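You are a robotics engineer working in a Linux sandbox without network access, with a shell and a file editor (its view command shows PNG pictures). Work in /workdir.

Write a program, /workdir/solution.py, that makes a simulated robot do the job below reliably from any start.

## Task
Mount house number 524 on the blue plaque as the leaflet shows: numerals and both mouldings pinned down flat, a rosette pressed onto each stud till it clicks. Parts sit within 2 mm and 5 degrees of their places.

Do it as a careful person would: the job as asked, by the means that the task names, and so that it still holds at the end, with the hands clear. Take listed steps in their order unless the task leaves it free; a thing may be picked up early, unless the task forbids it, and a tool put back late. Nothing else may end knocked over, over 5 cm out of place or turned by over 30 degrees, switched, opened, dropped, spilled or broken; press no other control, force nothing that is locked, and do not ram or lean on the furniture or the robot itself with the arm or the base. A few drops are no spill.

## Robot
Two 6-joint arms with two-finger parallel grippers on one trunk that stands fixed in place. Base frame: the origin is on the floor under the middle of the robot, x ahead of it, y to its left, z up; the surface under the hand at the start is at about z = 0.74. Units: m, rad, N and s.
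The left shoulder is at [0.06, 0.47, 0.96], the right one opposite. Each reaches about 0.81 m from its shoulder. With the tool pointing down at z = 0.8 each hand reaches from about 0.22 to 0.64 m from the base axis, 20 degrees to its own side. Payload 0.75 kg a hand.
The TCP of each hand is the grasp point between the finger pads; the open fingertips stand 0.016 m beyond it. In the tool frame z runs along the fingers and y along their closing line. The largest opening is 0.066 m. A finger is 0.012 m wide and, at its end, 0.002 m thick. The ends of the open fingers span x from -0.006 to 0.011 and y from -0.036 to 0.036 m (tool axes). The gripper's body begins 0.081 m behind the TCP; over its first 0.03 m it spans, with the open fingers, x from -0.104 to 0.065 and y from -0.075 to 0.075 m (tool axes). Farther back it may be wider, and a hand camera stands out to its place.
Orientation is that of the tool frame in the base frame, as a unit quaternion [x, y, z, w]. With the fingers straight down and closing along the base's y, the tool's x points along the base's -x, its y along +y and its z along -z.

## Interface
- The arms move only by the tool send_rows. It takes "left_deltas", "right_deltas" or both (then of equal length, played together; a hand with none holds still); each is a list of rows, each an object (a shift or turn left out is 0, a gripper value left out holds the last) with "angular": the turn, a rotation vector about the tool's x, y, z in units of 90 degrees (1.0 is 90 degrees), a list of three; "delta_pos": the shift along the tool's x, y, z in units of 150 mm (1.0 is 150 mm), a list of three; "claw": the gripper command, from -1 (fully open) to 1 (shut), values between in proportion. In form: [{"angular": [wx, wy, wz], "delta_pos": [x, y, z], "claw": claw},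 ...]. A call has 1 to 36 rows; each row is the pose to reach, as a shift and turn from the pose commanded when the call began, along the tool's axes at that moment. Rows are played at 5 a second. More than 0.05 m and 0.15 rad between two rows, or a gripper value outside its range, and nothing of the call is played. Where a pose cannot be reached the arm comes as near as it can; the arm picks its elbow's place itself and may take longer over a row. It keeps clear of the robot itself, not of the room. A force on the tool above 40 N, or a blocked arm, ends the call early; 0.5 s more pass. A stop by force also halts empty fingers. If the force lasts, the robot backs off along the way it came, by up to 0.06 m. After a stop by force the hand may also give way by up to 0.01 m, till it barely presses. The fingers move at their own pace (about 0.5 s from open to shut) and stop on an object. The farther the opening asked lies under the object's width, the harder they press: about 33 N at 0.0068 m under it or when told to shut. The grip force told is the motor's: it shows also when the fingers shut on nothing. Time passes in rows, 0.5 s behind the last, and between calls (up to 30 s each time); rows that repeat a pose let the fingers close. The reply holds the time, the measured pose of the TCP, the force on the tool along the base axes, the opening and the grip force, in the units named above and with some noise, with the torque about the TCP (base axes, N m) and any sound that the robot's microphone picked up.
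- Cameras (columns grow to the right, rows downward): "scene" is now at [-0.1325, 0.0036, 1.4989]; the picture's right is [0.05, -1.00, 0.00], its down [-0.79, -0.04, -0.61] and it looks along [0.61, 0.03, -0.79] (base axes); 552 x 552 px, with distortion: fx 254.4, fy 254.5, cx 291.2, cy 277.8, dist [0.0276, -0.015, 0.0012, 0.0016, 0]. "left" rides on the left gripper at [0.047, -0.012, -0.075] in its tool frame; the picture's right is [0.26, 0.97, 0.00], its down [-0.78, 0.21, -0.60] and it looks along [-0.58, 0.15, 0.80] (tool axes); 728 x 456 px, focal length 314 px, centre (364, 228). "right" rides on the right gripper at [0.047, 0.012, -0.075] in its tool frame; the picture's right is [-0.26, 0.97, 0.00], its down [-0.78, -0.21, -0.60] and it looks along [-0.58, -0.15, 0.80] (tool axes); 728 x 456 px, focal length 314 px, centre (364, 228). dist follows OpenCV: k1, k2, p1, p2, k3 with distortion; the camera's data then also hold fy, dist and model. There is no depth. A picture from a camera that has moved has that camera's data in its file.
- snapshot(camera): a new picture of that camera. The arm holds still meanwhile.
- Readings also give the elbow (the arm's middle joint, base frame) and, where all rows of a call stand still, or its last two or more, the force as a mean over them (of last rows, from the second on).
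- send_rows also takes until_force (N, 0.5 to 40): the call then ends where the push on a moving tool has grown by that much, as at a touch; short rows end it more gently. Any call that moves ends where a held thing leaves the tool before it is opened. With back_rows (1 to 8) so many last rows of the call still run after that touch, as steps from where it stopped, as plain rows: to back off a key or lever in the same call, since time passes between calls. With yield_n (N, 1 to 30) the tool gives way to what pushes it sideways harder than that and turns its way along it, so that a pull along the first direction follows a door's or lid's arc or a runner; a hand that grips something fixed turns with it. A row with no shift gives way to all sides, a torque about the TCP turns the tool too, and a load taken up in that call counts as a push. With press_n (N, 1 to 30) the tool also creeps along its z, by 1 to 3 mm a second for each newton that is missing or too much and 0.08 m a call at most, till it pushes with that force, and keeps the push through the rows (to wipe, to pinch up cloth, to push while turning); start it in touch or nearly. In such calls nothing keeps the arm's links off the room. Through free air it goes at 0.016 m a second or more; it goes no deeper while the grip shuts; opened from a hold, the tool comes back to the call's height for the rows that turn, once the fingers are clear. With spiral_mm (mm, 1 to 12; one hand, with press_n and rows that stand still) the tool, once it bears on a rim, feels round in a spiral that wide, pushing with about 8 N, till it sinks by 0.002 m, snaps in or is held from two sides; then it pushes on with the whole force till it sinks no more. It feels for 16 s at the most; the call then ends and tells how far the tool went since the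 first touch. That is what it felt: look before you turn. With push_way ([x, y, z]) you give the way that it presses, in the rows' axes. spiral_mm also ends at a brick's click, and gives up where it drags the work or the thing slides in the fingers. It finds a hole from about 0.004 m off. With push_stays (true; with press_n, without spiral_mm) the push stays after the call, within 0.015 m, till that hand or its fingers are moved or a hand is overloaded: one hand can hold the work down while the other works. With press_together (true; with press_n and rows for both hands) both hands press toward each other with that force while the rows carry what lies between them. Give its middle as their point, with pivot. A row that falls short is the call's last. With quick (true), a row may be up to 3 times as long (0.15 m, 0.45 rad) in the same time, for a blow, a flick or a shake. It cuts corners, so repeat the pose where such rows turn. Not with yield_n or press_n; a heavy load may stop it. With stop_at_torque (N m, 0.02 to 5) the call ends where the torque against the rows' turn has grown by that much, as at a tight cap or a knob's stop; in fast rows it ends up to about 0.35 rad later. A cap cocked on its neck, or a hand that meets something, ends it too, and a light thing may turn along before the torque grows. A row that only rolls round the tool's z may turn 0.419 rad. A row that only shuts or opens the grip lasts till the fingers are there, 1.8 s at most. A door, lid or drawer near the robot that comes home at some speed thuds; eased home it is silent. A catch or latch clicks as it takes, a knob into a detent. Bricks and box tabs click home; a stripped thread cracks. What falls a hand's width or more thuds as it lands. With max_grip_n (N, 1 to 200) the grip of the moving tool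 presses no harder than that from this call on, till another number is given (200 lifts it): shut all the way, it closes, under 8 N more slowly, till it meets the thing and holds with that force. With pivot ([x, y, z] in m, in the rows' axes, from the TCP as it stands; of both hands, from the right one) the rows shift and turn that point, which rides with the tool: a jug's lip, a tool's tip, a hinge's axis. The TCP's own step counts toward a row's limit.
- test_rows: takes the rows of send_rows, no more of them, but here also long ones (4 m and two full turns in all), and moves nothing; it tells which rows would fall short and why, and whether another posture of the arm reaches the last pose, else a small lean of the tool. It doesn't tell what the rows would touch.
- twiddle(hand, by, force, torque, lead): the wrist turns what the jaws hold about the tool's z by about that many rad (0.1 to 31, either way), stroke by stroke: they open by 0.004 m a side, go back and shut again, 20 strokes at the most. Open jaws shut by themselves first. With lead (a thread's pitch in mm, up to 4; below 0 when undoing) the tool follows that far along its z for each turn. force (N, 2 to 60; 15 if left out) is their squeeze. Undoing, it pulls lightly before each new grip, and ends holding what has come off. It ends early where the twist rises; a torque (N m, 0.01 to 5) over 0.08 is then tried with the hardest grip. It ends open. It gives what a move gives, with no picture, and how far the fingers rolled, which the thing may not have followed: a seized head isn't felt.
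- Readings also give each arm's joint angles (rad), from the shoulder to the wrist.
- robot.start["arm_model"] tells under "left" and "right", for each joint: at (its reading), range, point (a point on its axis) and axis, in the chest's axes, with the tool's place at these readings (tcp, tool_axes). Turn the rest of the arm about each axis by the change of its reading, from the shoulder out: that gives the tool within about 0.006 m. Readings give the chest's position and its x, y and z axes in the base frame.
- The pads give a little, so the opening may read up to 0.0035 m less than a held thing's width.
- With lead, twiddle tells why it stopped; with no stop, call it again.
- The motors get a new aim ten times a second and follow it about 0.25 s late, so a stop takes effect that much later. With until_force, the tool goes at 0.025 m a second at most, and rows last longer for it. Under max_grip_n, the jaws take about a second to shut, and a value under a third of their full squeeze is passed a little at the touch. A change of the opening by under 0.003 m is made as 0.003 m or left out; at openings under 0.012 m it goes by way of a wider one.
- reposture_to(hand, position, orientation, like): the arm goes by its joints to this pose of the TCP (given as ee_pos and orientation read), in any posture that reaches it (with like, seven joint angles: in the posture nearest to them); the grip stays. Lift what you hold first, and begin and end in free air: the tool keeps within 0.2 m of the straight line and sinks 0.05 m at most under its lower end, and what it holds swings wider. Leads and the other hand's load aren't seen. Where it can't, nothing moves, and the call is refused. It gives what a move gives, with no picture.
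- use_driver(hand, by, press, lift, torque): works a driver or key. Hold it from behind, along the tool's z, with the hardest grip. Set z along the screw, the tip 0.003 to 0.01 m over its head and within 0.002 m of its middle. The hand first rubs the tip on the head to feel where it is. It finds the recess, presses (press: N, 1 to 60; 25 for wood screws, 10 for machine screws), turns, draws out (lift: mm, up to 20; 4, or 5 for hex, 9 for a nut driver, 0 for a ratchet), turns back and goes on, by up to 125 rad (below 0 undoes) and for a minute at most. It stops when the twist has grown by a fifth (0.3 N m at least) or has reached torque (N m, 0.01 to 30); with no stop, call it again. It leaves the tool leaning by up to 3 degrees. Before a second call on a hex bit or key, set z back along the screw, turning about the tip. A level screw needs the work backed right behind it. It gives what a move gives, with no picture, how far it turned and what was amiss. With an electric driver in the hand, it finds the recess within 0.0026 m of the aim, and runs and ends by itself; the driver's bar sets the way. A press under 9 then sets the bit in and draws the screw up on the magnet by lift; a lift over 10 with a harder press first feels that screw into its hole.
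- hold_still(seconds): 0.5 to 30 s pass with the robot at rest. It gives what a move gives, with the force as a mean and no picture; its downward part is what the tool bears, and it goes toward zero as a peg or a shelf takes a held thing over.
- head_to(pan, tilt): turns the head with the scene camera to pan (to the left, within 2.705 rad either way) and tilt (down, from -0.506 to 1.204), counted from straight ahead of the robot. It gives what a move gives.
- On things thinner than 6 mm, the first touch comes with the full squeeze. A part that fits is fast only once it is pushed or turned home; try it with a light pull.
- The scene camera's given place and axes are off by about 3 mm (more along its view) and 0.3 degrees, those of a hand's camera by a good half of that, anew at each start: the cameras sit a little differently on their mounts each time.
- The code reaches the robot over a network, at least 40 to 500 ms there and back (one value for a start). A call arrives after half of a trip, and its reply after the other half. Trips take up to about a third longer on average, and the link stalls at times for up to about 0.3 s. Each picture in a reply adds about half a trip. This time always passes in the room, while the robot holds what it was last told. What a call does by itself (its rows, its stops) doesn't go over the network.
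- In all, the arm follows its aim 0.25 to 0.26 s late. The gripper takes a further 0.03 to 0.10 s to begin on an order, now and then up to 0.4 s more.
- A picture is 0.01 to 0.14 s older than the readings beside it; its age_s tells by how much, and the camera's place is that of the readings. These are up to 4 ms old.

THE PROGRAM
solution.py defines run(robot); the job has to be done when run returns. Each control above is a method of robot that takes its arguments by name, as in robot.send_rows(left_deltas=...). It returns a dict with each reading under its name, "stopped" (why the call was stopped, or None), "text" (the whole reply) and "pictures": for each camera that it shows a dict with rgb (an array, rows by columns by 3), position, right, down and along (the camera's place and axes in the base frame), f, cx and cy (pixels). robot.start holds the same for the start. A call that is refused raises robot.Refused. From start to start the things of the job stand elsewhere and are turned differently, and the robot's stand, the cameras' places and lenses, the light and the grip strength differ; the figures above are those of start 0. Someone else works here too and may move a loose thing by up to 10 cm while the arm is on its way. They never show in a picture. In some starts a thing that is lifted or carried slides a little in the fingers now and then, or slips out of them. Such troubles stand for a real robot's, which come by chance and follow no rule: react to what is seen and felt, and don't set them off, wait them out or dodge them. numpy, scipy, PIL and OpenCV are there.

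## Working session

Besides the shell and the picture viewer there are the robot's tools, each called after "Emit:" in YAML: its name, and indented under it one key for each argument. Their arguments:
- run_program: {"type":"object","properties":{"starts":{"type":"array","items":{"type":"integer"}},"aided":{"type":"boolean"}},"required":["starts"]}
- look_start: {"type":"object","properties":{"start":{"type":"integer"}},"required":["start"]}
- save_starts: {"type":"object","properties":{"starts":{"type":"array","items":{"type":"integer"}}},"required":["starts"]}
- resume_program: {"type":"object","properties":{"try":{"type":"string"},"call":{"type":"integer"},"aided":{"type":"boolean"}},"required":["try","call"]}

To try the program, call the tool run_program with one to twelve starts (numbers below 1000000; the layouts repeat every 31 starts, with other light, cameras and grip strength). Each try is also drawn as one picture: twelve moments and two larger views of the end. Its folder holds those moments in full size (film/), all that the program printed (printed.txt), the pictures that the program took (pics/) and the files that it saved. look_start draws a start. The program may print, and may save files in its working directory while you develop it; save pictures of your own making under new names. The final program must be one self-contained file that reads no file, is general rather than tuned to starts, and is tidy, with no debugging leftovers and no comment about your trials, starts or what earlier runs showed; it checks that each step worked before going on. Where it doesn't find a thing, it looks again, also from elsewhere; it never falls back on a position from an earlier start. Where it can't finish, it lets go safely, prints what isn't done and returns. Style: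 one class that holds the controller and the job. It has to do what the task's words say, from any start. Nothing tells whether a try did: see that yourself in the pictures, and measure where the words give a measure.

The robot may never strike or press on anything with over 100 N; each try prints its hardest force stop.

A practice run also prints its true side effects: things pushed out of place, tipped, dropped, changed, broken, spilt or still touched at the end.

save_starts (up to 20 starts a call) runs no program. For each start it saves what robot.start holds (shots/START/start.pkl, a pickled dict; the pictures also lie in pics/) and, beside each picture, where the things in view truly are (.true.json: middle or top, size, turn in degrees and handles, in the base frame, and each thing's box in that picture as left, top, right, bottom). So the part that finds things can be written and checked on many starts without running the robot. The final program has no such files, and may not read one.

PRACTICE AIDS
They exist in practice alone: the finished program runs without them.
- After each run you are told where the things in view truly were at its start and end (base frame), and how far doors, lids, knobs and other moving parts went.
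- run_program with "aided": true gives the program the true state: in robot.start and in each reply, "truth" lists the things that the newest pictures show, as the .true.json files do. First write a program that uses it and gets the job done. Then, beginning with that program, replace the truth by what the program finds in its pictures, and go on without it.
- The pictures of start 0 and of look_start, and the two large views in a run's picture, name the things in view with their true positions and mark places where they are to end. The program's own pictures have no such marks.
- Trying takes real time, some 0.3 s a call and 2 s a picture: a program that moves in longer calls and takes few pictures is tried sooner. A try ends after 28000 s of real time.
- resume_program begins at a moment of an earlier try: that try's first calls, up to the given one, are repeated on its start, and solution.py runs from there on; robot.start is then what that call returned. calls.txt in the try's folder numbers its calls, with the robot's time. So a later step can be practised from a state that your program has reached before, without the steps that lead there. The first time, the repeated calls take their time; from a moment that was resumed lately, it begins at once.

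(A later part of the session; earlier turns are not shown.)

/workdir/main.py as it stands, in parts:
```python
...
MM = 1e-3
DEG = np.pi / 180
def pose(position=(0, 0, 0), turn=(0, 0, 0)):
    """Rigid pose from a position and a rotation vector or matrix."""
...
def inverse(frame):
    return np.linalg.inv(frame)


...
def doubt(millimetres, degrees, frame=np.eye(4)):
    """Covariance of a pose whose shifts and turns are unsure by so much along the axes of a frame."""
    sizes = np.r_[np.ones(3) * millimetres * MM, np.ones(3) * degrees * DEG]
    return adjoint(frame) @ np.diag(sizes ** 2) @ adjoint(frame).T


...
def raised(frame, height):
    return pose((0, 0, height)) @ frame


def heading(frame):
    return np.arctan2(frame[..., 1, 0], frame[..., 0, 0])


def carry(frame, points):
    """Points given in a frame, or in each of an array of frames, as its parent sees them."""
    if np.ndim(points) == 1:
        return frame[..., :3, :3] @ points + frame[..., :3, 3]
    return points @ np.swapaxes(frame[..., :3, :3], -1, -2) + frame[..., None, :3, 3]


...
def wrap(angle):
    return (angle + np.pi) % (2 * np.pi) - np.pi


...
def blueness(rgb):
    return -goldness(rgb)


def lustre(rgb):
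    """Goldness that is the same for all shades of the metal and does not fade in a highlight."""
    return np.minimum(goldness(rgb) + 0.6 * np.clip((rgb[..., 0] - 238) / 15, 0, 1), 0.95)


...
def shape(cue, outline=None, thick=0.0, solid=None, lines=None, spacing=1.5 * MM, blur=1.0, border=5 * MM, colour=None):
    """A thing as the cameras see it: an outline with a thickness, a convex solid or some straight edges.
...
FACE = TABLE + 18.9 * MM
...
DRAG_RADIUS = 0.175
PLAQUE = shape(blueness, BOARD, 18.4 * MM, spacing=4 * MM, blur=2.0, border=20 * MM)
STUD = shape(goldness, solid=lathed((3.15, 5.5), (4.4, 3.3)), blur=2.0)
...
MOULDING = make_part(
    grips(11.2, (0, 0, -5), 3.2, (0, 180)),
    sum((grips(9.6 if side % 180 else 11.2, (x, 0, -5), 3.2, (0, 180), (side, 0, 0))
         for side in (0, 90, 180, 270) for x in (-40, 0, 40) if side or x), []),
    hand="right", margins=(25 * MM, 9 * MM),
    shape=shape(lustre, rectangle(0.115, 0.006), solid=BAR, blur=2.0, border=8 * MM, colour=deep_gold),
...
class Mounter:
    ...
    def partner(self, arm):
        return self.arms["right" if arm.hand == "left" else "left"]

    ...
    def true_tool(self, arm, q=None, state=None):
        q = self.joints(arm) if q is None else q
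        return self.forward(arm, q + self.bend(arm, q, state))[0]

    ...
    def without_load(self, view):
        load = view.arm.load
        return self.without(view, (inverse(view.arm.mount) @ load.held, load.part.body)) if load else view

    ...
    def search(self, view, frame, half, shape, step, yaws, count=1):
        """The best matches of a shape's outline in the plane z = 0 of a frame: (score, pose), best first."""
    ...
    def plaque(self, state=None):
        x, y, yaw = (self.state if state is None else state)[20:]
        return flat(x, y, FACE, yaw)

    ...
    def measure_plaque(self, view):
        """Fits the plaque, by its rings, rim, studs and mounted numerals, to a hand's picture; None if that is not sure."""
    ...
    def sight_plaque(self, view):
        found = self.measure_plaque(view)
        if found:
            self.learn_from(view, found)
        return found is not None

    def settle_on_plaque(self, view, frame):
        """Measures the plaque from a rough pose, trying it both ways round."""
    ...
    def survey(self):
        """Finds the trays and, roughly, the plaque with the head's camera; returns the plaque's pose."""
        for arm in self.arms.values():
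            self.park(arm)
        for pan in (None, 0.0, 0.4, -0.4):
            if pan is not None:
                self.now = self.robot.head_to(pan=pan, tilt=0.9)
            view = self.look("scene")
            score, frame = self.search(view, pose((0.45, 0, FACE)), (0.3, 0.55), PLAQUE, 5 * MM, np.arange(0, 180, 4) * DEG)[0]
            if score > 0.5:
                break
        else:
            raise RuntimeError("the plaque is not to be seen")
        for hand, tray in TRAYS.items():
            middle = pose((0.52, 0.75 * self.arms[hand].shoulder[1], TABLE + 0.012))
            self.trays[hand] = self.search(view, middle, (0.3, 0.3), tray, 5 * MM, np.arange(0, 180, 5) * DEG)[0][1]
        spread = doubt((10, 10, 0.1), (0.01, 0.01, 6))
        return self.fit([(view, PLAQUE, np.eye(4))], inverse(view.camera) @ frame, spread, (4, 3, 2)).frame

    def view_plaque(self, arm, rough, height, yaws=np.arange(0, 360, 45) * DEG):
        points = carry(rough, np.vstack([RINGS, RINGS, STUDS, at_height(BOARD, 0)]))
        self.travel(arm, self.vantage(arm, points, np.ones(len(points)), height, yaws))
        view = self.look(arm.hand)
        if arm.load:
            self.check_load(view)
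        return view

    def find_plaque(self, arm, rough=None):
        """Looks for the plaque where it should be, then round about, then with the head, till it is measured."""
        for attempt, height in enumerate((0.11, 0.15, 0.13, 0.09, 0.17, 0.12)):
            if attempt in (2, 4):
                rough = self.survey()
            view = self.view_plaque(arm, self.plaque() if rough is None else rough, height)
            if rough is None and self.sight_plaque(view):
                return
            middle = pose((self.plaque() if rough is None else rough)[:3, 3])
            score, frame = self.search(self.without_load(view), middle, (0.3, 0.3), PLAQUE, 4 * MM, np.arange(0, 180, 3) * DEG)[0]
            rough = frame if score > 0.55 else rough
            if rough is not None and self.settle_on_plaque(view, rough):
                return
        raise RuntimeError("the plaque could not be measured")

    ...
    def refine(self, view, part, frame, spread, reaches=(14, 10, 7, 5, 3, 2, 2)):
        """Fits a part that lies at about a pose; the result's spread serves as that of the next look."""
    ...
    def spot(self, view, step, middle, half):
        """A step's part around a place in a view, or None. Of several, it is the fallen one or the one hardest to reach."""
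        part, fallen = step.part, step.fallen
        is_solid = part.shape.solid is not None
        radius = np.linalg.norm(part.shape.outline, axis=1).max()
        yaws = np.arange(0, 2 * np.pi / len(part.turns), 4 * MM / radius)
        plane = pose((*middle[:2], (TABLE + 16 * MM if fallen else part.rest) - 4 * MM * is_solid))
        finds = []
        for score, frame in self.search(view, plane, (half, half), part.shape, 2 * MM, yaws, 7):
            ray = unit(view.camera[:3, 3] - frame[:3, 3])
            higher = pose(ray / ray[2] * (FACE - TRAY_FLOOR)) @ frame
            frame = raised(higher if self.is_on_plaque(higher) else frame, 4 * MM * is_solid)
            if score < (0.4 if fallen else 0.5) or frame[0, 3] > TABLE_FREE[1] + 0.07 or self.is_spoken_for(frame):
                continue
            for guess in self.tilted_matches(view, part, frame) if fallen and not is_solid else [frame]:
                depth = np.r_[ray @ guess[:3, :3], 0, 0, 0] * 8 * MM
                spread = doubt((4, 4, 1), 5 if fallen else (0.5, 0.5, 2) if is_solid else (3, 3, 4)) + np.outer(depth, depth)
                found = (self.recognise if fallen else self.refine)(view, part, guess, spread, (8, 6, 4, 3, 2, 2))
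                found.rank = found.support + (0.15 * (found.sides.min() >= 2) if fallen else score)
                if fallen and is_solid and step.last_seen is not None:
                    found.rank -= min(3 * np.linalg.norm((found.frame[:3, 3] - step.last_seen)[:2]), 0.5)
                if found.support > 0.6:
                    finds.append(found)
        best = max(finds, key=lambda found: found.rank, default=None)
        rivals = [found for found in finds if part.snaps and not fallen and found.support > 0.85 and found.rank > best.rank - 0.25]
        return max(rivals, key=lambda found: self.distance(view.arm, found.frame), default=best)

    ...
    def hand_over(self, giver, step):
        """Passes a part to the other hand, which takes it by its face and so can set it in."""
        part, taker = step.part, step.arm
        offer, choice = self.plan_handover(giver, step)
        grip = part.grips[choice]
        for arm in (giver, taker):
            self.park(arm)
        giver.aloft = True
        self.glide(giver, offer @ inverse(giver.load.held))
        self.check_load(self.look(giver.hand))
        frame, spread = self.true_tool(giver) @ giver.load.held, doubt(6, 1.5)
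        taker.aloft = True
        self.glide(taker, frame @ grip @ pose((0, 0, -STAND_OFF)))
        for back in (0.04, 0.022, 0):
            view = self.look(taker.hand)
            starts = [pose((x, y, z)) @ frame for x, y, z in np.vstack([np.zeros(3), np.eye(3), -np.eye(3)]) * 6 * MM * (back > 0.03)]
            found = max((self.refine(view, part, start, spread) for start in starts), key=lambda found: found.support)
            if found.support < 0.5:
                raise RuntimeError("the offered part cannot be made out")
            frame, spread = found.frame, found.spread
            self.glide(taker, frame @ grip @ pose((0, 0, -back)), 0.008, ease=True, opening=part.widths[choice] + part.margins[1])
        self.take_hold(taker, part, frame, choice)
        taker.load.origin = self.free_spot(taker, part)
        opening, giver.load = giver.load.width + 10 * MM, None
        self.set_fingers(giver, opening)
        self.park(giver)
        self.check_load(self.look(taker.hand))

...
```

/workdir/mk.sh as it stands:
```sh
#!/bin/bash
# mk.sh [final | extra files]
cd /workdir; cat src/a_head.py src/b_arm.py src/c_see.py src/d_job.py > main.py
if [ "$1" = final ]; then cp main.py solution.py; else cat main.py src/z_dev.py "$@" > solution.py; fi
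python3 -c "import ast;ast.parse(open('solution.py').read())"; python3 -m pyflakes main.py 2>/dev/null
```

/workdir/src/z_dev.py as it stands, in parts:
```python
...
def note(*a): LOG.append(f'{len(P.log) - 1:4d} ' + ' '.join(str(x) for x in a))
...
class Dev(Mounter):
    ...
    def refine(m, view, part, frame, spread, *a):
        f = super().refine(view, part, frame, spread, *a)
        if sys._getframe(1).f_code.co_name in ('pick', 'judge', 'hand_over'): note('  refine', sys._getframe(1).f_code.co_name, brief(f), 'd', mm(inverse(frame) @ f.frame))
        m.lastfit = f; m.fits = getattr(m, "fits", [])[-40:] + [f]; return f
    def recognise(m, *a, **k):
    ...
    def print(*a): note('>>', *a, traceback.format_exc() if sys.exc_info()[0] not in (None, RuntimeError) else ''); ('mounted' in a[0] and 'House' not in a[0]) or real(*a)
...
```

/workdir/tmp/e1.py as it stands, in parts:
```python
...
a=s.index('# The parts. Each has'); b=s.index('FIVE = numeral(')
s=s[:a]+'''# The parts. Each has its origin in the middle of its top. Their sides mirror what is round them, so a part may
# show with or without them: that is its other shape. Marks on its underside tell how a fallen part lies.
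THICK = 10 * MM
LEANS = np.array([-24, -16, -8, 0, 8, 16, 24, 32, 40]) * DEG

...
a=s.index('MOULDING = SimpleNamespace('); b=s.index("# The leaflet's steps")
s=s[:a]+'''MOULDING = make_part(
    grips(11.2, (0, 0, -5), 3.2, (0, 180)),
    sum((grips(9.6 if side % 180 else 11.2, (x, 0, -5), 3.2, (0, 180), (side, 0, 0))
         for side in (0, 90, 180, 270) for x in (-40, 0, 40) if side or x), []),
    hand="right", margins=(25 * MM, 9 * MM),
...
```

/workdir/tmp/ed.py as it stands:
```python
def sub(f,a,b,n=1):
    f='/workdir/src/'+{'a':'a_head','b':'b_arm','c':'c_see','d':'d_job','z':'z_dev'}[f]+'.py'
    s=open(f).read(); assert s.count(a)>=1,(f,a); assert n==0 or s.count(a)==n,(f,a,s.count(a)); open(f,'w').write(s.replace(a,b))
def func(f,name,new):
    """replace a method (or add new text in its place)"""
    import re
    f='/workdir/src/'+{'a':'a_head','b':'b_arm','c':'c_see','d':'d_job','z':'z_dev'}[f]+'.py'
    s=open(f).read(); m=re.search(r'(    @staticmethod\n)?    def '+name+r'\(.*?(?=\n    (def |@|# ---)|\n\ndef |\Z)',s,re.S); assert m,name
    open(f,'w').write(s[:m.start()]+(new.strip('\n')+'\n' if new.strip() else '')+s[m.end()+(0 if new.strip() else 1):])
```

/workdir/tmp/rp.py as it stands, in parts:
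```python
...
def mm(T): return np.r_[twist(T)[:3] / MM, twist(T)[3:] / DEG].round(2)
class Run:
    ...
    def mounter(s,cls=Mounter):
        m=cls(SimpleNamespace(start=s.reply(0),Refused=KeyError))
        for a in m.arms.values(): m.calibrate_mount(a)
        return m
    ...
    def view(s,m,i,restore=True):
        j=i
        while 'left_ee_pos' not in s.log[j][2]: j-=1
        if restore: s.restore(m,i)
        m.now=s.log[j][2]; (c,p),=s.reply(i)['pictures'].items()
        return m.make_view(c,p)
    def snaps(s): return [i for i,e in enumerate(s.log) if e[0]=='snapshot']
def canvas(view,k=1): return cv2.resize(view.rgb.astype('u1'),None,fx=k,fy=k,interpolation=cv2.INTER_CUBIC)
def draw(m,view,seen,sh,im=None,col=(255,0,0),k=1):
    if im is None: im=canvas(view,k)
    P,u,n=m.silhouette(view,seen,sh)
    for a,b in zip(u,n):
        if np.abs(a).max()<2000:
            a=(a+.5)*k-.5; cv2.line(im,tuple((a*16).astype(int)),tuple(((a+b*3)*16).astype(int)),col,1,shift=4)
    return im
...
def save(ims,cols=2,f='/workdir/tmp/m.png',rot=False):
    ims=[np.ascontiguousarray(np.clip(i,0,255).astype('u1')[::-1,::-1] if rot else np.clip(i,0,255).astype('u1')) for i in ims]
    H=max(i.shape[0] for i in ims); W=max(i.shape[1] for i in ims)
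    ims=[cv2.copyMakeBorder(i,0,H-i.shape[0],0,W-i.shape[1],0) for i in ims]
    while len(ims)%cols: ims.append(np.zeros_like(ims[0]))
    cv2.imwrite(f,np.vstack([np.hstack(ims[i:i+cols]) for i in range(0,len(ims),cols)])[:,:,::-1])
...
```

View /workdir/tmp/m.png

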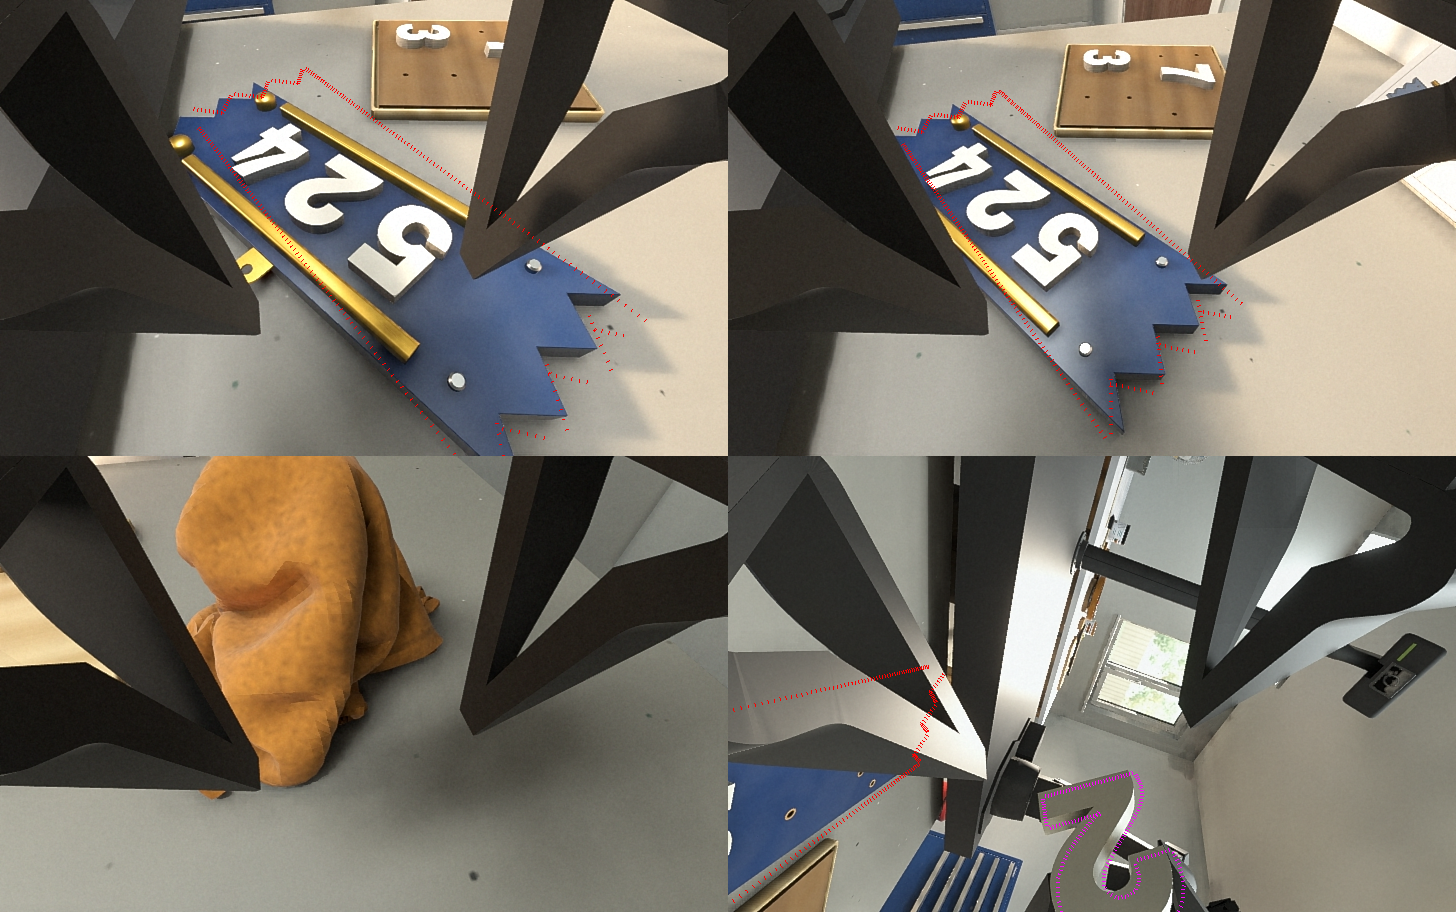

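```bash
cd /workdir; awk '$1>=540 && $1<=580 || $1>=715 && $1<=728' runs/032_start23/notes.txt | cut -c1-170 | grep -v "recog\|TRUTH\|creep"; cd tmp; cat > t11.py <<'EOF'
from rp import *
r=Run(32,23); m=r.mounter()
class M(Mounter):
    def fit(m,*a,**k):
        f=super().fit(*a,**k); print('    fit',round(f.support,2),f.count,f.sides,mm(f.frame)); return f
m=r.mounter(M); ims=[]
for i in [j for j in r.snaps() if 550<=j<=572]:
    v=r.view(m,i); print(i,v.arm and v.arm.hand,mm(m.plaque()),np.sqrt(np.diag(m.spread))[20:])
    if v.arm:
        m.measure_plaque(v)
        sc,fr=m.search(v,pose(m.plaque()[:3,3]),(0.3,0.3),PLAQUE,4*MM,np.arange(0,180,3)*DEG)[0]; print('  search',sc,mm(fr))
        print('  settle',m.settle_on_plaque(v,fr))
    else:
        ms=m.search(v,pose((0.45,0,FACE)),(0.3,0.55),PLAQUE,5*MM,np.arange(0,180,4)*DEG,3); im=canvas(v)
        for sc,fr in ms: print('  scene',sc,mm(fr)); draw(m,v,inverse(v.camera)@fr,PLAQUE,im)
        ims.append(im)
save(ims[:2],2)
EOF
python3 t11.py
```

```text
 540 !! ['heard: snap']
 540     bear 11 F [3.9, 9.2, 16.1] at [-0.3 -0.6  0.8]
 544   plaque r rings 0 sup 0.87 n 353 d [ 0.2 -0.6  0.2  0.   0.  -0. ] at [375.4 -64.7 116.7]
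 544   refine judge sup 0.94 n 85 sides [33 28 33 28] [271.5  39.5 770.8  -0.   -0.  116.7] d [-0.1  0.  -0.1 -0.   0.   0. ]
 544 >> upper right rosette: mounted 
 544 ===== lower left rosette t 988.5
 546   spot sup 0.63 n 57 sides [25 15 24  2] [ 407.8 -260.5  753.4  176.1   33.2   -1. ]
 546 drag right [-0.14   0.046] [-0.06   0.222] expect [330.4 158.8 111. ]
 549   plaque r rings 0 sup 0.64 n 148 d [-0.3 -0.5 -0.2  0.  -0.  -0. ] at [376.  -64.8 116.7]
 551     sink [ 0.2  0.4 -2.1] [ 0.2  0.4 -2.1]
 559   plaque r None
 561   plaque r None
 563 survey [626.2 505.9 164.9] {'left': array([520. , 342.4,  75. ]), 'right': array([ 575. , -382.6,  100. ])}
 565   plaque r None
 565   plaque r None
 568   plaque r None
 568   plaque r None
 570 survey [626.3 505.9 164.9] {'left': array([520. , 342.4,  75. ]), 'right': array([ 575. , -382.6,  100. ])}
 572   plaque r None
 572   plaque r None
 575   plaque r None
 575   plaque r None
 575 >> lower left rosette: the plaque could not be measured; trying again 
 575 recover
 578   spot sup 0.84 n 76 sides [30 26 15 24] [ 413.3 -267.3  755.4   -1.1    0.2   21.5]
 578 drag right [-0.14   0.046] [-0.021 -0.077] expect [327.1  70.4 109.5]
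 715   plaque r None
 715   plaque r None
 718   plaque r None
 718   plaque r None
 720 survey [626.3 506.  165. ] {'left': array([520. , 342.4,  75. ]), 'right': array([ 575. , -382.6,  100. ])}
 722   plaque r None
 722   plaque r None
 725   plaque r None
 725   plaque r None
 725 >> lower left rosette: the plaque could not be measured; trying again 
 725 recover
 728   spot sup 0.80 n 72 sides [33 23 24 19] [ 413.4 -266.8  742.5  175.8   33.8    2.7]
 728 grip right 186 placer left lean 180 tilt 178 strain 0.21 inf
    fit 0.97 72 [24  0 24 24] [ 349.48   23.09  954.17   -0.63 -179.38   -1.62]
    fit 1.0 74 [26  0 24 24] [ 309.63 -320.51 1066.57    0.25 -179.37    0.44]
559 right [337.36 147.03 758.9    0.     0.   113.59] [0.006 0.006 0.08 ]
    fit 0.1 83 [18 22 32 22] [335.16 151.73 758.92   0.04  -0.01 115.53]
  search 0.4607299864292145 [237.36 395.03 758.9    0.     0.   171.  ]
    fit 0.01 8 [0 5 3 1] [241.86 393.44 758.62  -0.02   0.04 171.51]
    fit 0.02 16 [14  0  0  2] [228.14 395.64 759.27   0.04   0.02  -9.04]
  settle False
561 right [337.36 147.03 758.9    0.     0.   113.59] [0.006 0.006 0.08 ]
    fit 0.08 73 [21 18 15 26] [331.72 147.63 758.7   -0.01   0.04 111.48]
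  search 0.42040619254112244 [301.36 123.03 758.9    0.     0.   126.  ]
    fit 0.12 81 [15 15 43 19] [298.67 117.52 758.73  -0.01   0.03 125.83]
    fit 0.17 120 [33 40 26 37] [301.26 127.37 758.79  -0.02   0.01 -52.49]
  settle False
563 None [337.36 147.03 758.9    0.     0.   113.59] [0.006 0.006 0.08 ]
  scene 0.5790420174598694 [625.  500.  758.9   0.    0.  168. ]
  scene 0.4317280054092407 [235.  470.  758.9   0.    0.  164. ]
  scene 0.42597150802612305 [ 270.  -500.   758.9    0.     0.    12. ]
565 right [337.36 147.03 758.9    0.     0.   113.59] [0.006 0.006 0.08 ]
    fit 0.08 65 [13 19 25 15] [337.11 152.79 758.79   0.01   0.01 116.52]
  search 0.44849392771720886 [237.36 411.03 758.9    0.     0.   168.  ]
    fit 0.01 8 [1 3 4 0] [249.65 407.12 758.45  -0.04   0.07 166.83]
    fit 0.03 22 [19  0  2  4] [228.17 408.63 758.84  -0.01   0.02  -9.9 ]
  settle False
568 right [337.36 147.03 758.9    0.     0.   113.59] [0.006 0.006 0.08 ]
    fit 0.0 0 [0 0 0 0] [337.36 147.03 758.9    0.     0.   113.59]
  search 0.0 [  37.36 -152.97  758.9     0.      0.      0.  ]
    fit 0.0 0 [0 0 0 0] [  37.36 -152.97  758.9     0.      0.      0.  ]
    fit 0.0 0 [0 0 0 0] [  37.36 -152.97  758.9     0.     -0.    180.  ]
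  settle False
570 None [337.36 147.03 758.9    0.     0.   113.59] [0.006 0.006 0.08 ]
  scene 0.5804567337036133 [625.  500.  758.9   0.    0.  168. ]
  scene 0.4324665665626526 [235.  470.  758.9   0.    0.  164. ]
  scene 0.4264633357524872 [ 265.  -490.   758.9    0.     0.     8. ]
572 right [337.36 147.03 758.9    0.     0.   113.59] [0.006 0.006 0.08 ]
    fit 0.1 91 [17 28 31 30] [335.35 151.28 758.98   0.02  -0.02 115.46]
  search 0.43821626901626587 [245.36 415.03 758.9    0.     0.   165.  ]
    fit 0.01 9 [1 8 0 1] [247.3  409.61 758.32  -0.02   0.09 166.23]
    fit 0.03 24 [ 7  6 15  0] [261.95 436.63 761.15   0.25   0.02 -20.57]
  settle False
```

View /workdir/tmp/m.png

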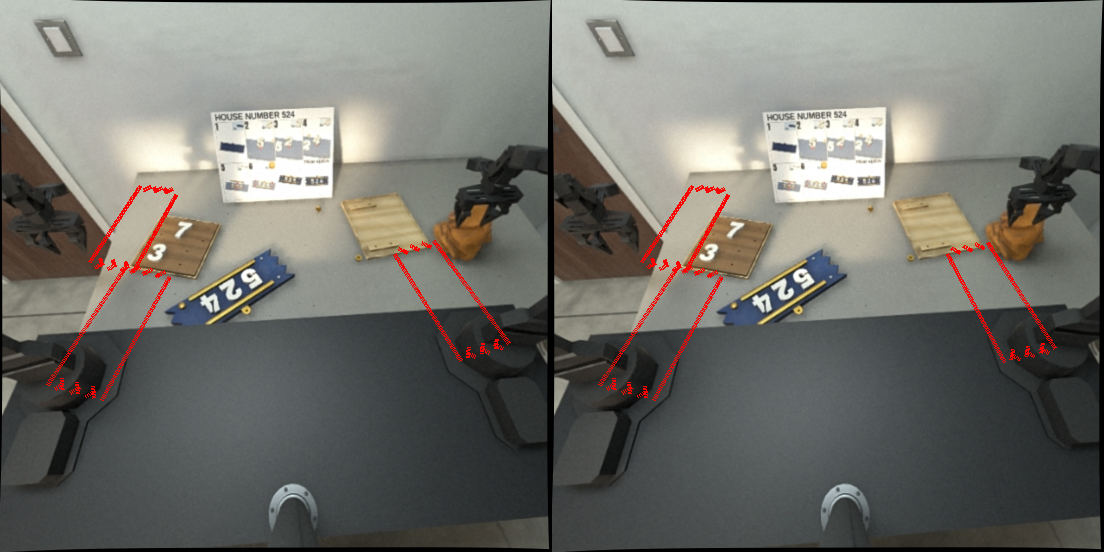

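```bash
cd /workdir/tmp; cat > t12.py <<'EOF'
from rp import *
import re,copy
cols={'old':blueness,'clip':lambda r:np.clip(blueness(r),0.1,0.6),'close7':lambda r:ndimage.grey_closing(np.clip(blueness(r),0.1,0.6),7),'close7b':lambda r:ndimage.grey_closing(np.clip(blueness(r),0.0,0.45),7),'close5':lambda r:ndimage.grey_closing(np.clip(blueness(r),0.05,0.5),5)}
res={k:[] for k in cols}; rng=np.random.default_rng(0); lab=[]
for d in sorted(glob.glob('/workdir/runs/02[89]_*')+glob.glob('/workdir/runs/03[12]_*')):
    n,s=int(d.split('/')[-1][:3]),d.split('start')[-1]; r=Run(n,s); m=r.mounter()
    L=[(int(l[:4]),np.array(l.split('at [')[1].split(']')[0].split(),float)) for l in open(d+'/notes.txt') if re.match(r' *\d+   plaque . rings',l) and int(re.search(r' n (\d+)',l)[1])>150]
    L=[x for x in L if not any(a['load'] for a in r.log[x[0]][3]['arms'].values())]
    for j in list(rng.choice(len(L),3,replace=False))+[len(L)-1,len(L)-2]:
        i,at=L[j]; v=r.view(m,i); lab.append(sum(s.done for s in m.steps))
        for k,c in cols.items():
            sh=copy.copy(PLAQUE); sh.colour=c
            sc,fr=m.search(v,pose((*(at[:2]*MM+.02),FACE)),(0.3,0.3),sh,4*MM,np.arange(0,180,3)*DEG)[0]
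            res[k].append((sc,np.linalg.norm(fr[:2,3]/MM-at[:2]),abs((heading(fr)/DEG-at[2]+90)%180-90)))
lab=np.array(lab)
for k,x in res.items():
    x=np.array(x); ok=(x[:,1]<14)&(x[:,2]<5)
    print(k,'early ok',ok[lab<5].mean().round(2),'late ok',ok[lab>=5].mean().round(2),'n',(lab<5).sum(),(lab>=5).sum(),'ok scores',np.percentile(x[ok,0],[0,10,50]).round(2),'bad scores',np.sort(x[~ok,0]).round(2)[-6:],'err',np.median(x[ok,1:],0).round(1))
EOF
time python3 t12.py
```

```text
old early ok 0.86 late ok 0.0 n 44 51 ok scores [0.43 0.51 0.61] bad scores [0.48 0.49 0.51 0.59 0.74 0.75] err [0.  0.9]
clip early ok 0.86 late ok 0.67 n 44 51 ok scores [0.25 0.3  0.48] bad scores [0.3  0.32 0.34 0.74 0.75 0.78] err [4.  0.8]
close7 early ok 0.89 late ok 0.8 n 44 51 ok scores [0.31 0.39 0.56] bad scores [0.41 0.48 0.51 0.8  0.8  0.84] err [4.  0.8]
close7b early ok 0.89 late ok 0.84 n 44 51 ok scores [0.39 0.44 0.62] bad scores [0.43 0.43 0.56 0.81 0.83 0.85] err [4.  0.8]
close5 early ok 0.89 late ok 0.84 n 44 51 ok scores [0.31 0.36 0.53] bad scores [0.38 0.39 0.39 0.82 0.83 0.83] err [4.  0.8]
real	0m50.390s
user	0m50.405s
sys	0m0.120s
```

```bash
cd /workdir/tmp; python3 - <<'EOF'
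s=open('t12.py').read()
s=s.replace("res={","cols={'b':cols['close7b']}; ims=[]\nres={")
s=s.replace("lab=np.array(lab)","lab=np.array(lab); save(ims[:12],3,rot=True)")
s=s.replace("%180-90)))\n","%180-90)))\n            if res[k][-1][1]>14 or res[k][-1][2]>5: print(n,s,i,np.round(res[k][-1],2)); ims.append(cv2.resize(draw(m,v,inverse(v.camera)@fr,PLAQUE),None,fx=.66,fy=.66))\n")
open('t13.py','w').write(s)
EOF
python3 t13.py
```

```text
28 13 240 [ 0.56 16.49  1.7 ]
28 13 420 [ 0.43 14.42  2.9 ]
28 14 7 [ 0.81 20.    0.7 ]
28 30 291 [ 0.42 25.3   7.6 ]
29 17 266 [ 0.41 20.    6.7 ]
29 18 376 [ 0.41 25.3   1.8 ]
29 19 7 [ 0.85 16.49  0.3 ]
29 6 174 [ 0.43 28.28  1.4 ]
29 6 293 [ 0.27 26.83  7.7 ]
29 6 342 [ 0.38 28.28  2.  ]
29 6 340 [ 0.36 20.    4.3 ]
31 6 205 [  0.22 129.    64.5 ]
31 6 7 [ 0.83 16.97  3.2 ]
b early ok 0.89 late ok 0.84 n 44 51 ok scores [0.39 0.44 0.62] bad scores [0.43 0.43 0.56 0.81 0.83 0.85] err [4.  0.8]
```

View /workdir/tmp/m.png

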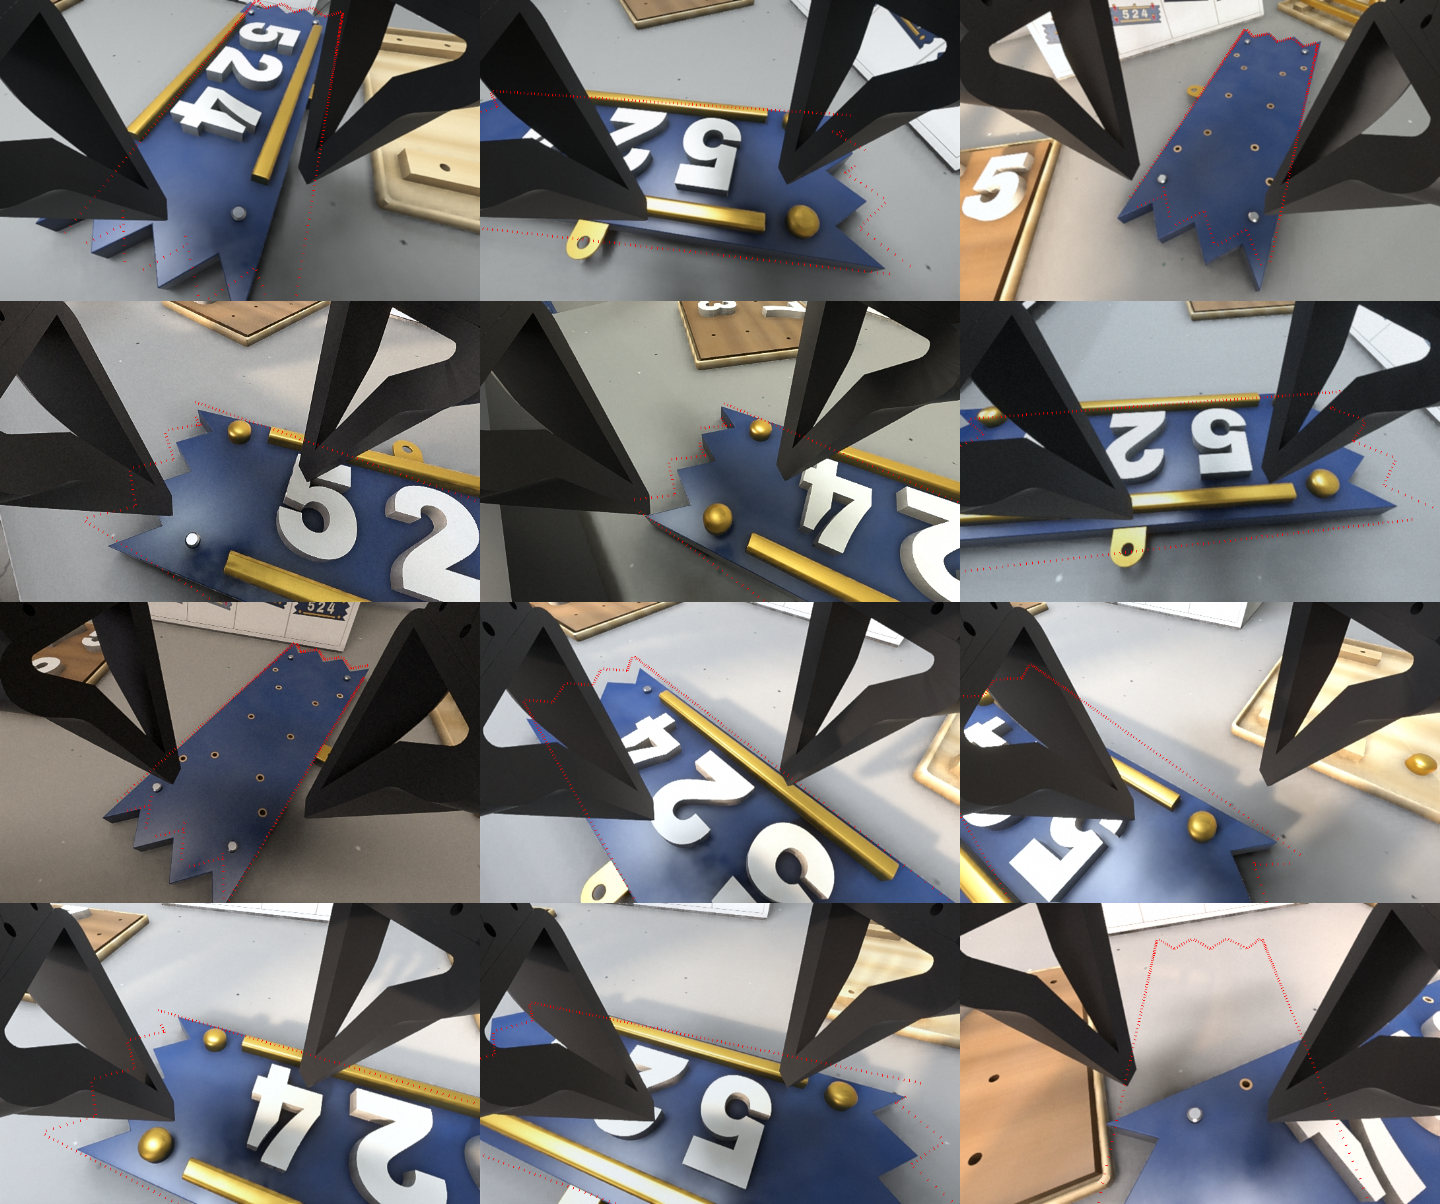

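```bash
cd /workdir/tmp; cat > e9.py <<'EOF'
from ed import *
sub('a','''def lustre(rgb):''','''def deep_blue(rgb):
    """Blueness that is blind to the other colours and closes over mounted parts."""
    return ndimage.grey_closing(np.clip(blueness(rgb), 0, 0.45), 7)


def lustre(rgb):''')
sub('a','blur=2.0, border=20 * MM)','blur=2.0, border=20 * MM, colour=deep_blue)')
func('c','find_plaque','''
    def guess_plaque(self, view, near):
        """The plaque's rough pose in a view, from a mounted numeral or else from its outline; None if neither shows."""
        middle = pose(near[:3, 3])
        for step in [step for step in self.steps if step.done and step.part.shape.solid is None]:
            plane = raised(middle, step.seat[2, 3])
            frame = self.search(view, plane, (0.25, 0.25), step.part.shape, 2.5 * MM, np.arange(0, 360, 6) * DEG)[0][1]
            found = self.refine(view, step.part, frame, doubt((4, 4, 3), (1, 1, 4)))
            if found.support > 0.7 and found.count > 80:
                return found.frame @ inverse(step.seat)
        score, frame = self.search(view, middle, (0.3, 0.3), PLAQUE, 4 * MM, np.arange(0, 180, 3) * DEG)[0]
        return frame if score > 0.45 else None

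    def find_plaque(self, arm, rough=None):
        """Looks for the plaque where it should be, then round about, then with the head, till it is measured."""
        for attempt, height in enumerate((0.11, 0.15, 0.13, 0.09, 0.17, 0.12)):
            if attempt in (2, 4):
                rough = self.survey()
            near = self.plaque() if rough is None else rough
            view = self.view_plaque(arm, near, height)
            if rough is None and self.sight_plaque(view):
                return
            guess = self.guess_plaque(self.without_load(view), near)
            rough = rough if guess is None else guess
            if rough is not None and self.settle_on_plaque(view, rough):
                return
        raise RuntimeError("the plaque could not be measured")
''')
EOF
python3 e9.py; cd ..; ./mk.sh; cd tmp; cat > t14.py <<'EOF'
from rp import *
import re,copy
rng=np.random.default_rng(1); out=[]
for d in sorted(glob.glob('/workdir/runs/02[89]_*')+glob.glob('/workdir/runs/03[12]_*')):
    n,s=int(d.split('/')[-1][:3]),d.split('start')[-1]; r=Run(n,s); m=r.mounter()
    L=[(int(l[:4]),np.array(l.split('at [')[1].split(']')[0].split(),float)) for l in open(d+'/notes.txt') if re.match(r' *\d+   plaque . rings',l) and int(re.search(r' n (\d+)',l)[1])>150]
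    for j in [0]+list(rng.choice(len(L),3,replace=False))+[len(L)-1,len(L)-2]:
        i,at=L[j]; v=r.view(m,i); done=sum(s.done for s in m.steps)
        g=m.guess_plaque(m.without_load(v),pose((*(at[:2]*MM+.04),FACE))); ok=g is not None and m.settle_on_plaque(v,g)
        e=np.linalg.norm(m.state[20:22]/MM-at[:2]),abs(wrap(m.state[22]-at[2]*DEG))/DEG
        out.append((done,ok,*e))
        if not ok or e[0]>4: print(n,s,i,'done',done,'load',bool(v.arm.load),g is not None,ok,np.round(e,1))
print(len(out),np.mean([o[1] for o in out]))
r=Run(32,23); m=r.mounter()
for i in (559,561,563,565,572):
    v=r.view(m,i)
    if v.arm: g=m.guess_plaque(v,m.plaque()); print(i,g is not None and m.settle_on_plaque(v,g),mm(m.plaque()))
    else: print([(round(sc,2),mm(f)) for sc,f in m.search(v,pose((0.45,0,FACE)),(0.3,0.55),PLAQUE,5*MM,np.arange(0,180,4)*DEG,2)])
res=[]
for d in sorted(glob.glob('/workdir/runs/02[6-9]_*')):
    r=Run(int(d.split('/')[-1][:3]),d.split('start')[-1]); m=r.mounter(); i=r.snaps()[0]; v=r.view(m,i)
    old=copy.copy(PLAQUE); old.colour=blueness
    a,b=(m.search(v,pose((0.45,0,FACE)),(0.3,0.55),sh,5*MM,np.arange(0,180,4)*DEG,2) for sh in (PLAQUE,old))
    res.append((a[0][0],a[1][0],np.linalg.norm(a[0][1][:2,3]-b[0][1][:2,3])/MM))
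print(np.round(np.min(res,0),2),np.round(np.max(res,0),2))
EOF
time python3 t14.py
```

```text
28 13 7 done 0 load False True True [  4.9 179. ]
29 18 7 done 0 load False True True [9.2 0.2]
29 19 7 done 0 load False True True [8.8 0.1]
29 19 7 done 0 load False True True [8.8 0.1]
29 2 7 done 0 load False True True [7.1 1. ]
29 2 7 done 0 load False True True [  7.1 178.9]
29 2 7 done 0 load False True True [7.1 1. ]
29 20 7 done 0 load False True True [12.9  0.4]
29 20 11 done 0 load False True True [6.  2.3]
29 21 7 done 0 load False True True [4.4 0.3]
29 22 7 done 0 load False True True [14.5  2.3]
29 6 7 done 0 load False True True [12.4  1.1]
31 6 7 done 0 load False True True [12.4  1.1]
32 24 9 done 0 load False True True [4.5 0. ]
114 1.0
559 True [312.62 142.42 758.9    0.     0.   123.38]
561 True [313.13 142.21 758.9    0.     0.   123.35]
[(0.56, array([315. , 140. , 758.9,   0. ,   0. , 124. ])), (0.39, array([245. , 240. , 758.9,   0. ,   0. , 120. ]))]
565 True [312.42 142.25 758.9    0.     0.   123.32]
572 True [313.03 142.08 758.9    0.     0.   123.35]
[0.78 0.38 0.  ] [0.91 0.53 7.07]
real	0m50.084s
user	0m49.747s
sys	0m1.159s
```

```bash
cd /workdir/tmp; cat > e10.py <<'EOF'
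from ed import *
sub('c','if score > 0.5:\n                break','if score > 0.45:\n                break')
sub('d','if part.snaps and not fallen and found.support > 0.85 and found.rank > best.rank - 0.25]','if is_solid and not fallen and found.support > 0.8 and found.rank > best.rank - 0.25]')
sub('d','''            if found.support < 0.5:
                raise RuntimeError("the offered part cannot be made out")
            frame, spread = found.frame, found.spread
''','''            if found.support > 0.5:
                frame, spread, seen = found.frame, found.spread, True
            if not (seen or back):
                raise RuntimeError("the offered part cannot be made out")
''')
sub('d','''frame, spread = self.true_tool(giver) @ giver.load.held, doubt(6, 1.5)''','''frame, spread, seen = self.true_tool(giver) @ giver.load.held, doubt(6, 1.5), False''')
sub('d','''            starts = [pose((x, y, z)) @ frame for x, y, z in np.vstack([np.zeros(3), np.eye(3), -np.eye(3)]) * 6 * MM * (back > 0.03)]
''','''            starts = [frame] + [pose(shift) @ frame for shift in np.r_[np.eye(3), -np.eye(3)] * 6 * MM if not seen]
''')
sub('z','''        m.lastfit = f;''','''        if sys._getframe(2).f_code.co_name == 'hand_over': note('  offered', f'{f.support:.2f}', f.count, 'd', mm(inverse(m.true_tool(m.partner(view.arm)) @ m.partner(view.arm).load.held) @ f.frame))
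        m.lastfit = f;''')
EOF
python3 e10.py; cd ..; ./mk.sh; cd tmp; cat > t15.py <<'EOF'
from rp import *
class M(Mounter):
    def refine(m,*a):
        f=super().refine(*a); m.fs.append(f); return f
for d in sorted(glob.glob('/workdir/runs/02[6-9]_*')+glob.glob('/workdir/runs/03[12]_*')):
    r=Run(int(d.split('/')[-1][:3]),d.split('start')[-1]); m=r.mounter(M); L=open(d+'/notes.txt').read().split('\n')
    k=next((j for j,l in enumerate(L) if '=====' in l and 'moulding' in l),None)
    if k is None: continue
    l=next(l for l in L[k:] if ' spot ' in l); i=int(l[:4]); v=r.view(m,i); m.fs=[]
    f=m.spot(v,m.steps[3],carry(v.camera,np.array([0,-0.03,0.28])),0.28)
    print(d[-11:],f and mm(f.frame)[:2].round(),'|',' '.join(f'{mm(x.frame)[:2].round()} s{x.support:.2f} r{x.rank:.2f}' for x in m.fs if hasattr(x,'rank') and x.support>0.6))
EOF
python3 t15.py
```

```text
026_start11 [ 561. -218.] | [ 569. -271.] s0.92 r1.73 [ 561. -218.] s0.96 r1.71 [ 489. -282.] s0.78 r1.43 [ 639. -204.] s0.63 r1.23 [ 480. -229.] s0.76 r1.29
/026_start3 [ 581. -285.] | [ 581. -285.] s0.89 r1.78 [ 576. -231.] s0.77 r1.60 [ 506. -293.] s0.65 r1.31 [ 497. -238.] s0.63 r1.28
/026_start4 [ 601. -325.] | [ 601. -325.] s0.97 r1.82 [ 596. -270.] s0.74 r1.47 [ 523. -340.] s0.76 r1.43 [ 676. -312.] s0.61 r1.24 [ 524. -283.] s0.71 r1.30
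/026_start5 [ 600. -351.] | [ 600. -351.] s0.87 r1.60 [ 587. -299.] s0.76 r1.48 [ 520. -369.] s0.80 r1.36
/026_start7 [ 518. -243.] | [ 518. -243.] s0.81 r1.45 [ 529. -295.] s0.87 r1.47
027_start12 [ 590. -329.] | [ 590. -329.] s0.93 r1.74 [ 577. -383.] s0.83 r1.60 [ 516. -313.] s0.72 r1.35 [ 504. -367.] s0.68 r1.30 [ 668. -346.] s0.62 r1.21
027_start26 [ 618. -168.] | [ 618. -168.] s0.96 r1.79 [ 624. -222.] s0.77 r1.58 [ 698. -158.] s0.61 r1.21 [ 542. -175.] s0.69 r1.26
027_start27 [ 604. -336.] | [ 604. -336.] s0.88 r1.76 [ 602. -281.] s0.61 r1.42 [ 527. -339.] s0.77 r1.47
/027_start3 [ 575. -230.] | [ 580. -284.] s0.85 r1.73 [ 575. -230.] s0.81 r1.62 [ 496. -237.] s0.67 r1.31
027_start30 [ 605. -321.] | [ 614. -375.] s0.98 r1.83 [ 605. -321.] s0.92 r1.71 [ 530. -388.] s0.82 r1.53 [ 523. -334.] s0.82 r1.46 [ 689. -362.] s0.63 r1.24 [ 679. -308.] s0.63 r1.20
/027_start4 [ 603. -325.] | [ 603. -325.] s0.95 r1.81 [ 603. -269.] s0.74 r1.46 [ 525. -339.] s0.72 r1.39 [ 528. -282.] s0.71 r1.29
/027_start8 [ 555. -278.] | [ 560. -334.] s0.90 r1.53 [ 555. -278.] s0.99 r1.61 [ 481. -342.] s0.84 r1.35
/027_start9 [ 562. -282.] | [ 562. -282.] s0.93 r1.67 [ 566. -227.] s0.79 r1.50 [ 483. -277.] s0.77 r1.40 [ 490. -222.] s0.74 r1.33 [ 644. -288.] s0.62 r1.15
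028_start13 [ 554. -381.] | [ 554. -381.] s0.98 r1.81 [ 544. -327.] s0.84 r1.55 [ 480. -394.] s0.80 r1.47 [ 470. -340.] s0.82 r1.42 [ 633. -367.] s0.61 r1.19
028_start14 [ 582. -368.] | [ 580. -423.] s0.98 r1.85 [ 582. -368.] s0.82 r1.60 [ 506. -423.] s0.85 r1.58 [ 506. -368.] s0.78 r1.45 [ 662. -423.] s0.61 r1.22
028_start15 [ 581. -214.] | [ 581. -214.] s0.89 r1.74 [ 584. -267.] s0.82 r1.65 [ 505. -270.] s0.68 r1.34 [ 507. -216.] s0.69 r1.29
028_start16 [ 588. -264.] | [ 588. -264.] s0.91 r1.70 [ 586. -210.] s0.71 r1.49 [ 510. -266.] s0.65 r1.26
028_start30 [ 605. -320.] | [ 614. -374.] s0.98 r1.85 [ 605. -320.] s0.93 r1.73 [ 533. -387.] s0.84 r1.54 [ 528. -333.] s0.81 r1.46 [ 691. -361.] s0.62 r1.22 [ 683. -307.] s0.63 r1.19
/028_start4 [ 603. -325.] | [ 603. -325.] s0.94 r1.81 [ 598. -270.] s0.66 r1.38 [ 526. -340.] s0.73 r1.40 [ 525. -284.] s0.62 r1.19
029_start17 [ 522. -335.] | [ 534. -388.] s0.91 r1.73 [ 457. -402.] s0.84 r1.56 [ 522. -335.] s0.88 r1.60 [ 449. -348.] s0.89 r1.42
029_start18 [ 565. -369.] | [ 565. -369.] s0.99 r1.75 [ 551. -315.] s0.88 r1.50 [ 490. -387.] s0.74 r1.31 [ 641. -350.] s0.61 r1.14
029_start19 [ 581. -275.] | [ 580. -330.] s0.88 r1.67 [ 502. -337.] s0.79 r1.51 [ 581. -275.] s0.89 r1.59 [ 504. -281.] s0.89 r1.51 [ 661. -323.] s0.60 r1.19
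029_start20 [ 564. -310.] | [ 571. -364.] s0.93 r1.61 [ 564. -310.] s0.91 r1.56 [ 495. -371.] s0.96 r1.50
029_start21 [ 548. -326.] | [ 550. -381.] s0.99 r1.85 [ 548. -326.] s0.90 r1.64 [ 474. -393.] s0.76 r1.43 [ 472. -339.] s0.84 r1.44 [ 630. -312.] s0.79 r1.31
029_start22 [ 590. -313.] | [ 591. -367.] s0.89 r1.72 [ 590. -313.] s0.94 r1.72 [ 515. -368.] s0.69 r1.30 [ 512. -314.] s0.69 r1.22
/029_start6 [ 598. -252.] | [ 594. -307.] s0.93 r1.64 [ 598. -252.] s0.93 r1.58 [ 517. -299.] s0.85 r1.44 [ 679. -260.] s0.61 r1.15 [ 522. -245.] s0.86 r1.37
031_start15 [ 583. -210.] | [ 586. -266.] s0.79 r1.62 [ 583. -210.] s0.95 r1.78 [ 512. -269.] s0.68 r1.33 [ 508. -215.] s0.67 r1.25
/031_start6 [ 599. -250.] | [ 601. -306.] s0.84 r1.54 [ 599. -250.] s0.85 r1.49 [ 523. -298.] s0.77 r1.35
032_start17 [ 520. -334.] | [ 533. -388.] s0.91 r1.73 [ 520. -334.] s0.89 r1.62 [ 453. -402.] s0.82 r1.54 [ 446. -348.] s0.89 r1.42
032_start23 [ 555. -320.] | [ 563. -374.] s0.66 r1.50 [ 555. -320.] s0.81 r1.63 [ 471. -332.] s0.80 r1.44
032_start24 [ 602. -280.] | [ 593. -334.] s0.85 r1.60 [ 602. -280.] s0.87 r1.55 [ 519. -321.] s0.74 r1.38 [ 526. -266.] s0.86 r1.41 [ 671. -348.] s0.60 r1.14
```

```bash
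cd /workdir/tmp; cat > e11.py <<'EOF'
from ed import *
sub('d','''        rivals = [found for found in finds if is_solid and not fallen and found.support > 0.8 and found.rank > best.rank - 0.25]
''','''        slack = 0.4 if part is MOULDING else 0.25
        rivals = [found for found in finds if is_solid and not fallen and min(found.support - 1.1, found.rank - best.rank) > -slack]
''')
EOF
python3 e11.py; cd ..; ./mk.sh expK.py; cp -r src src_033
```

```text
(no output)
```

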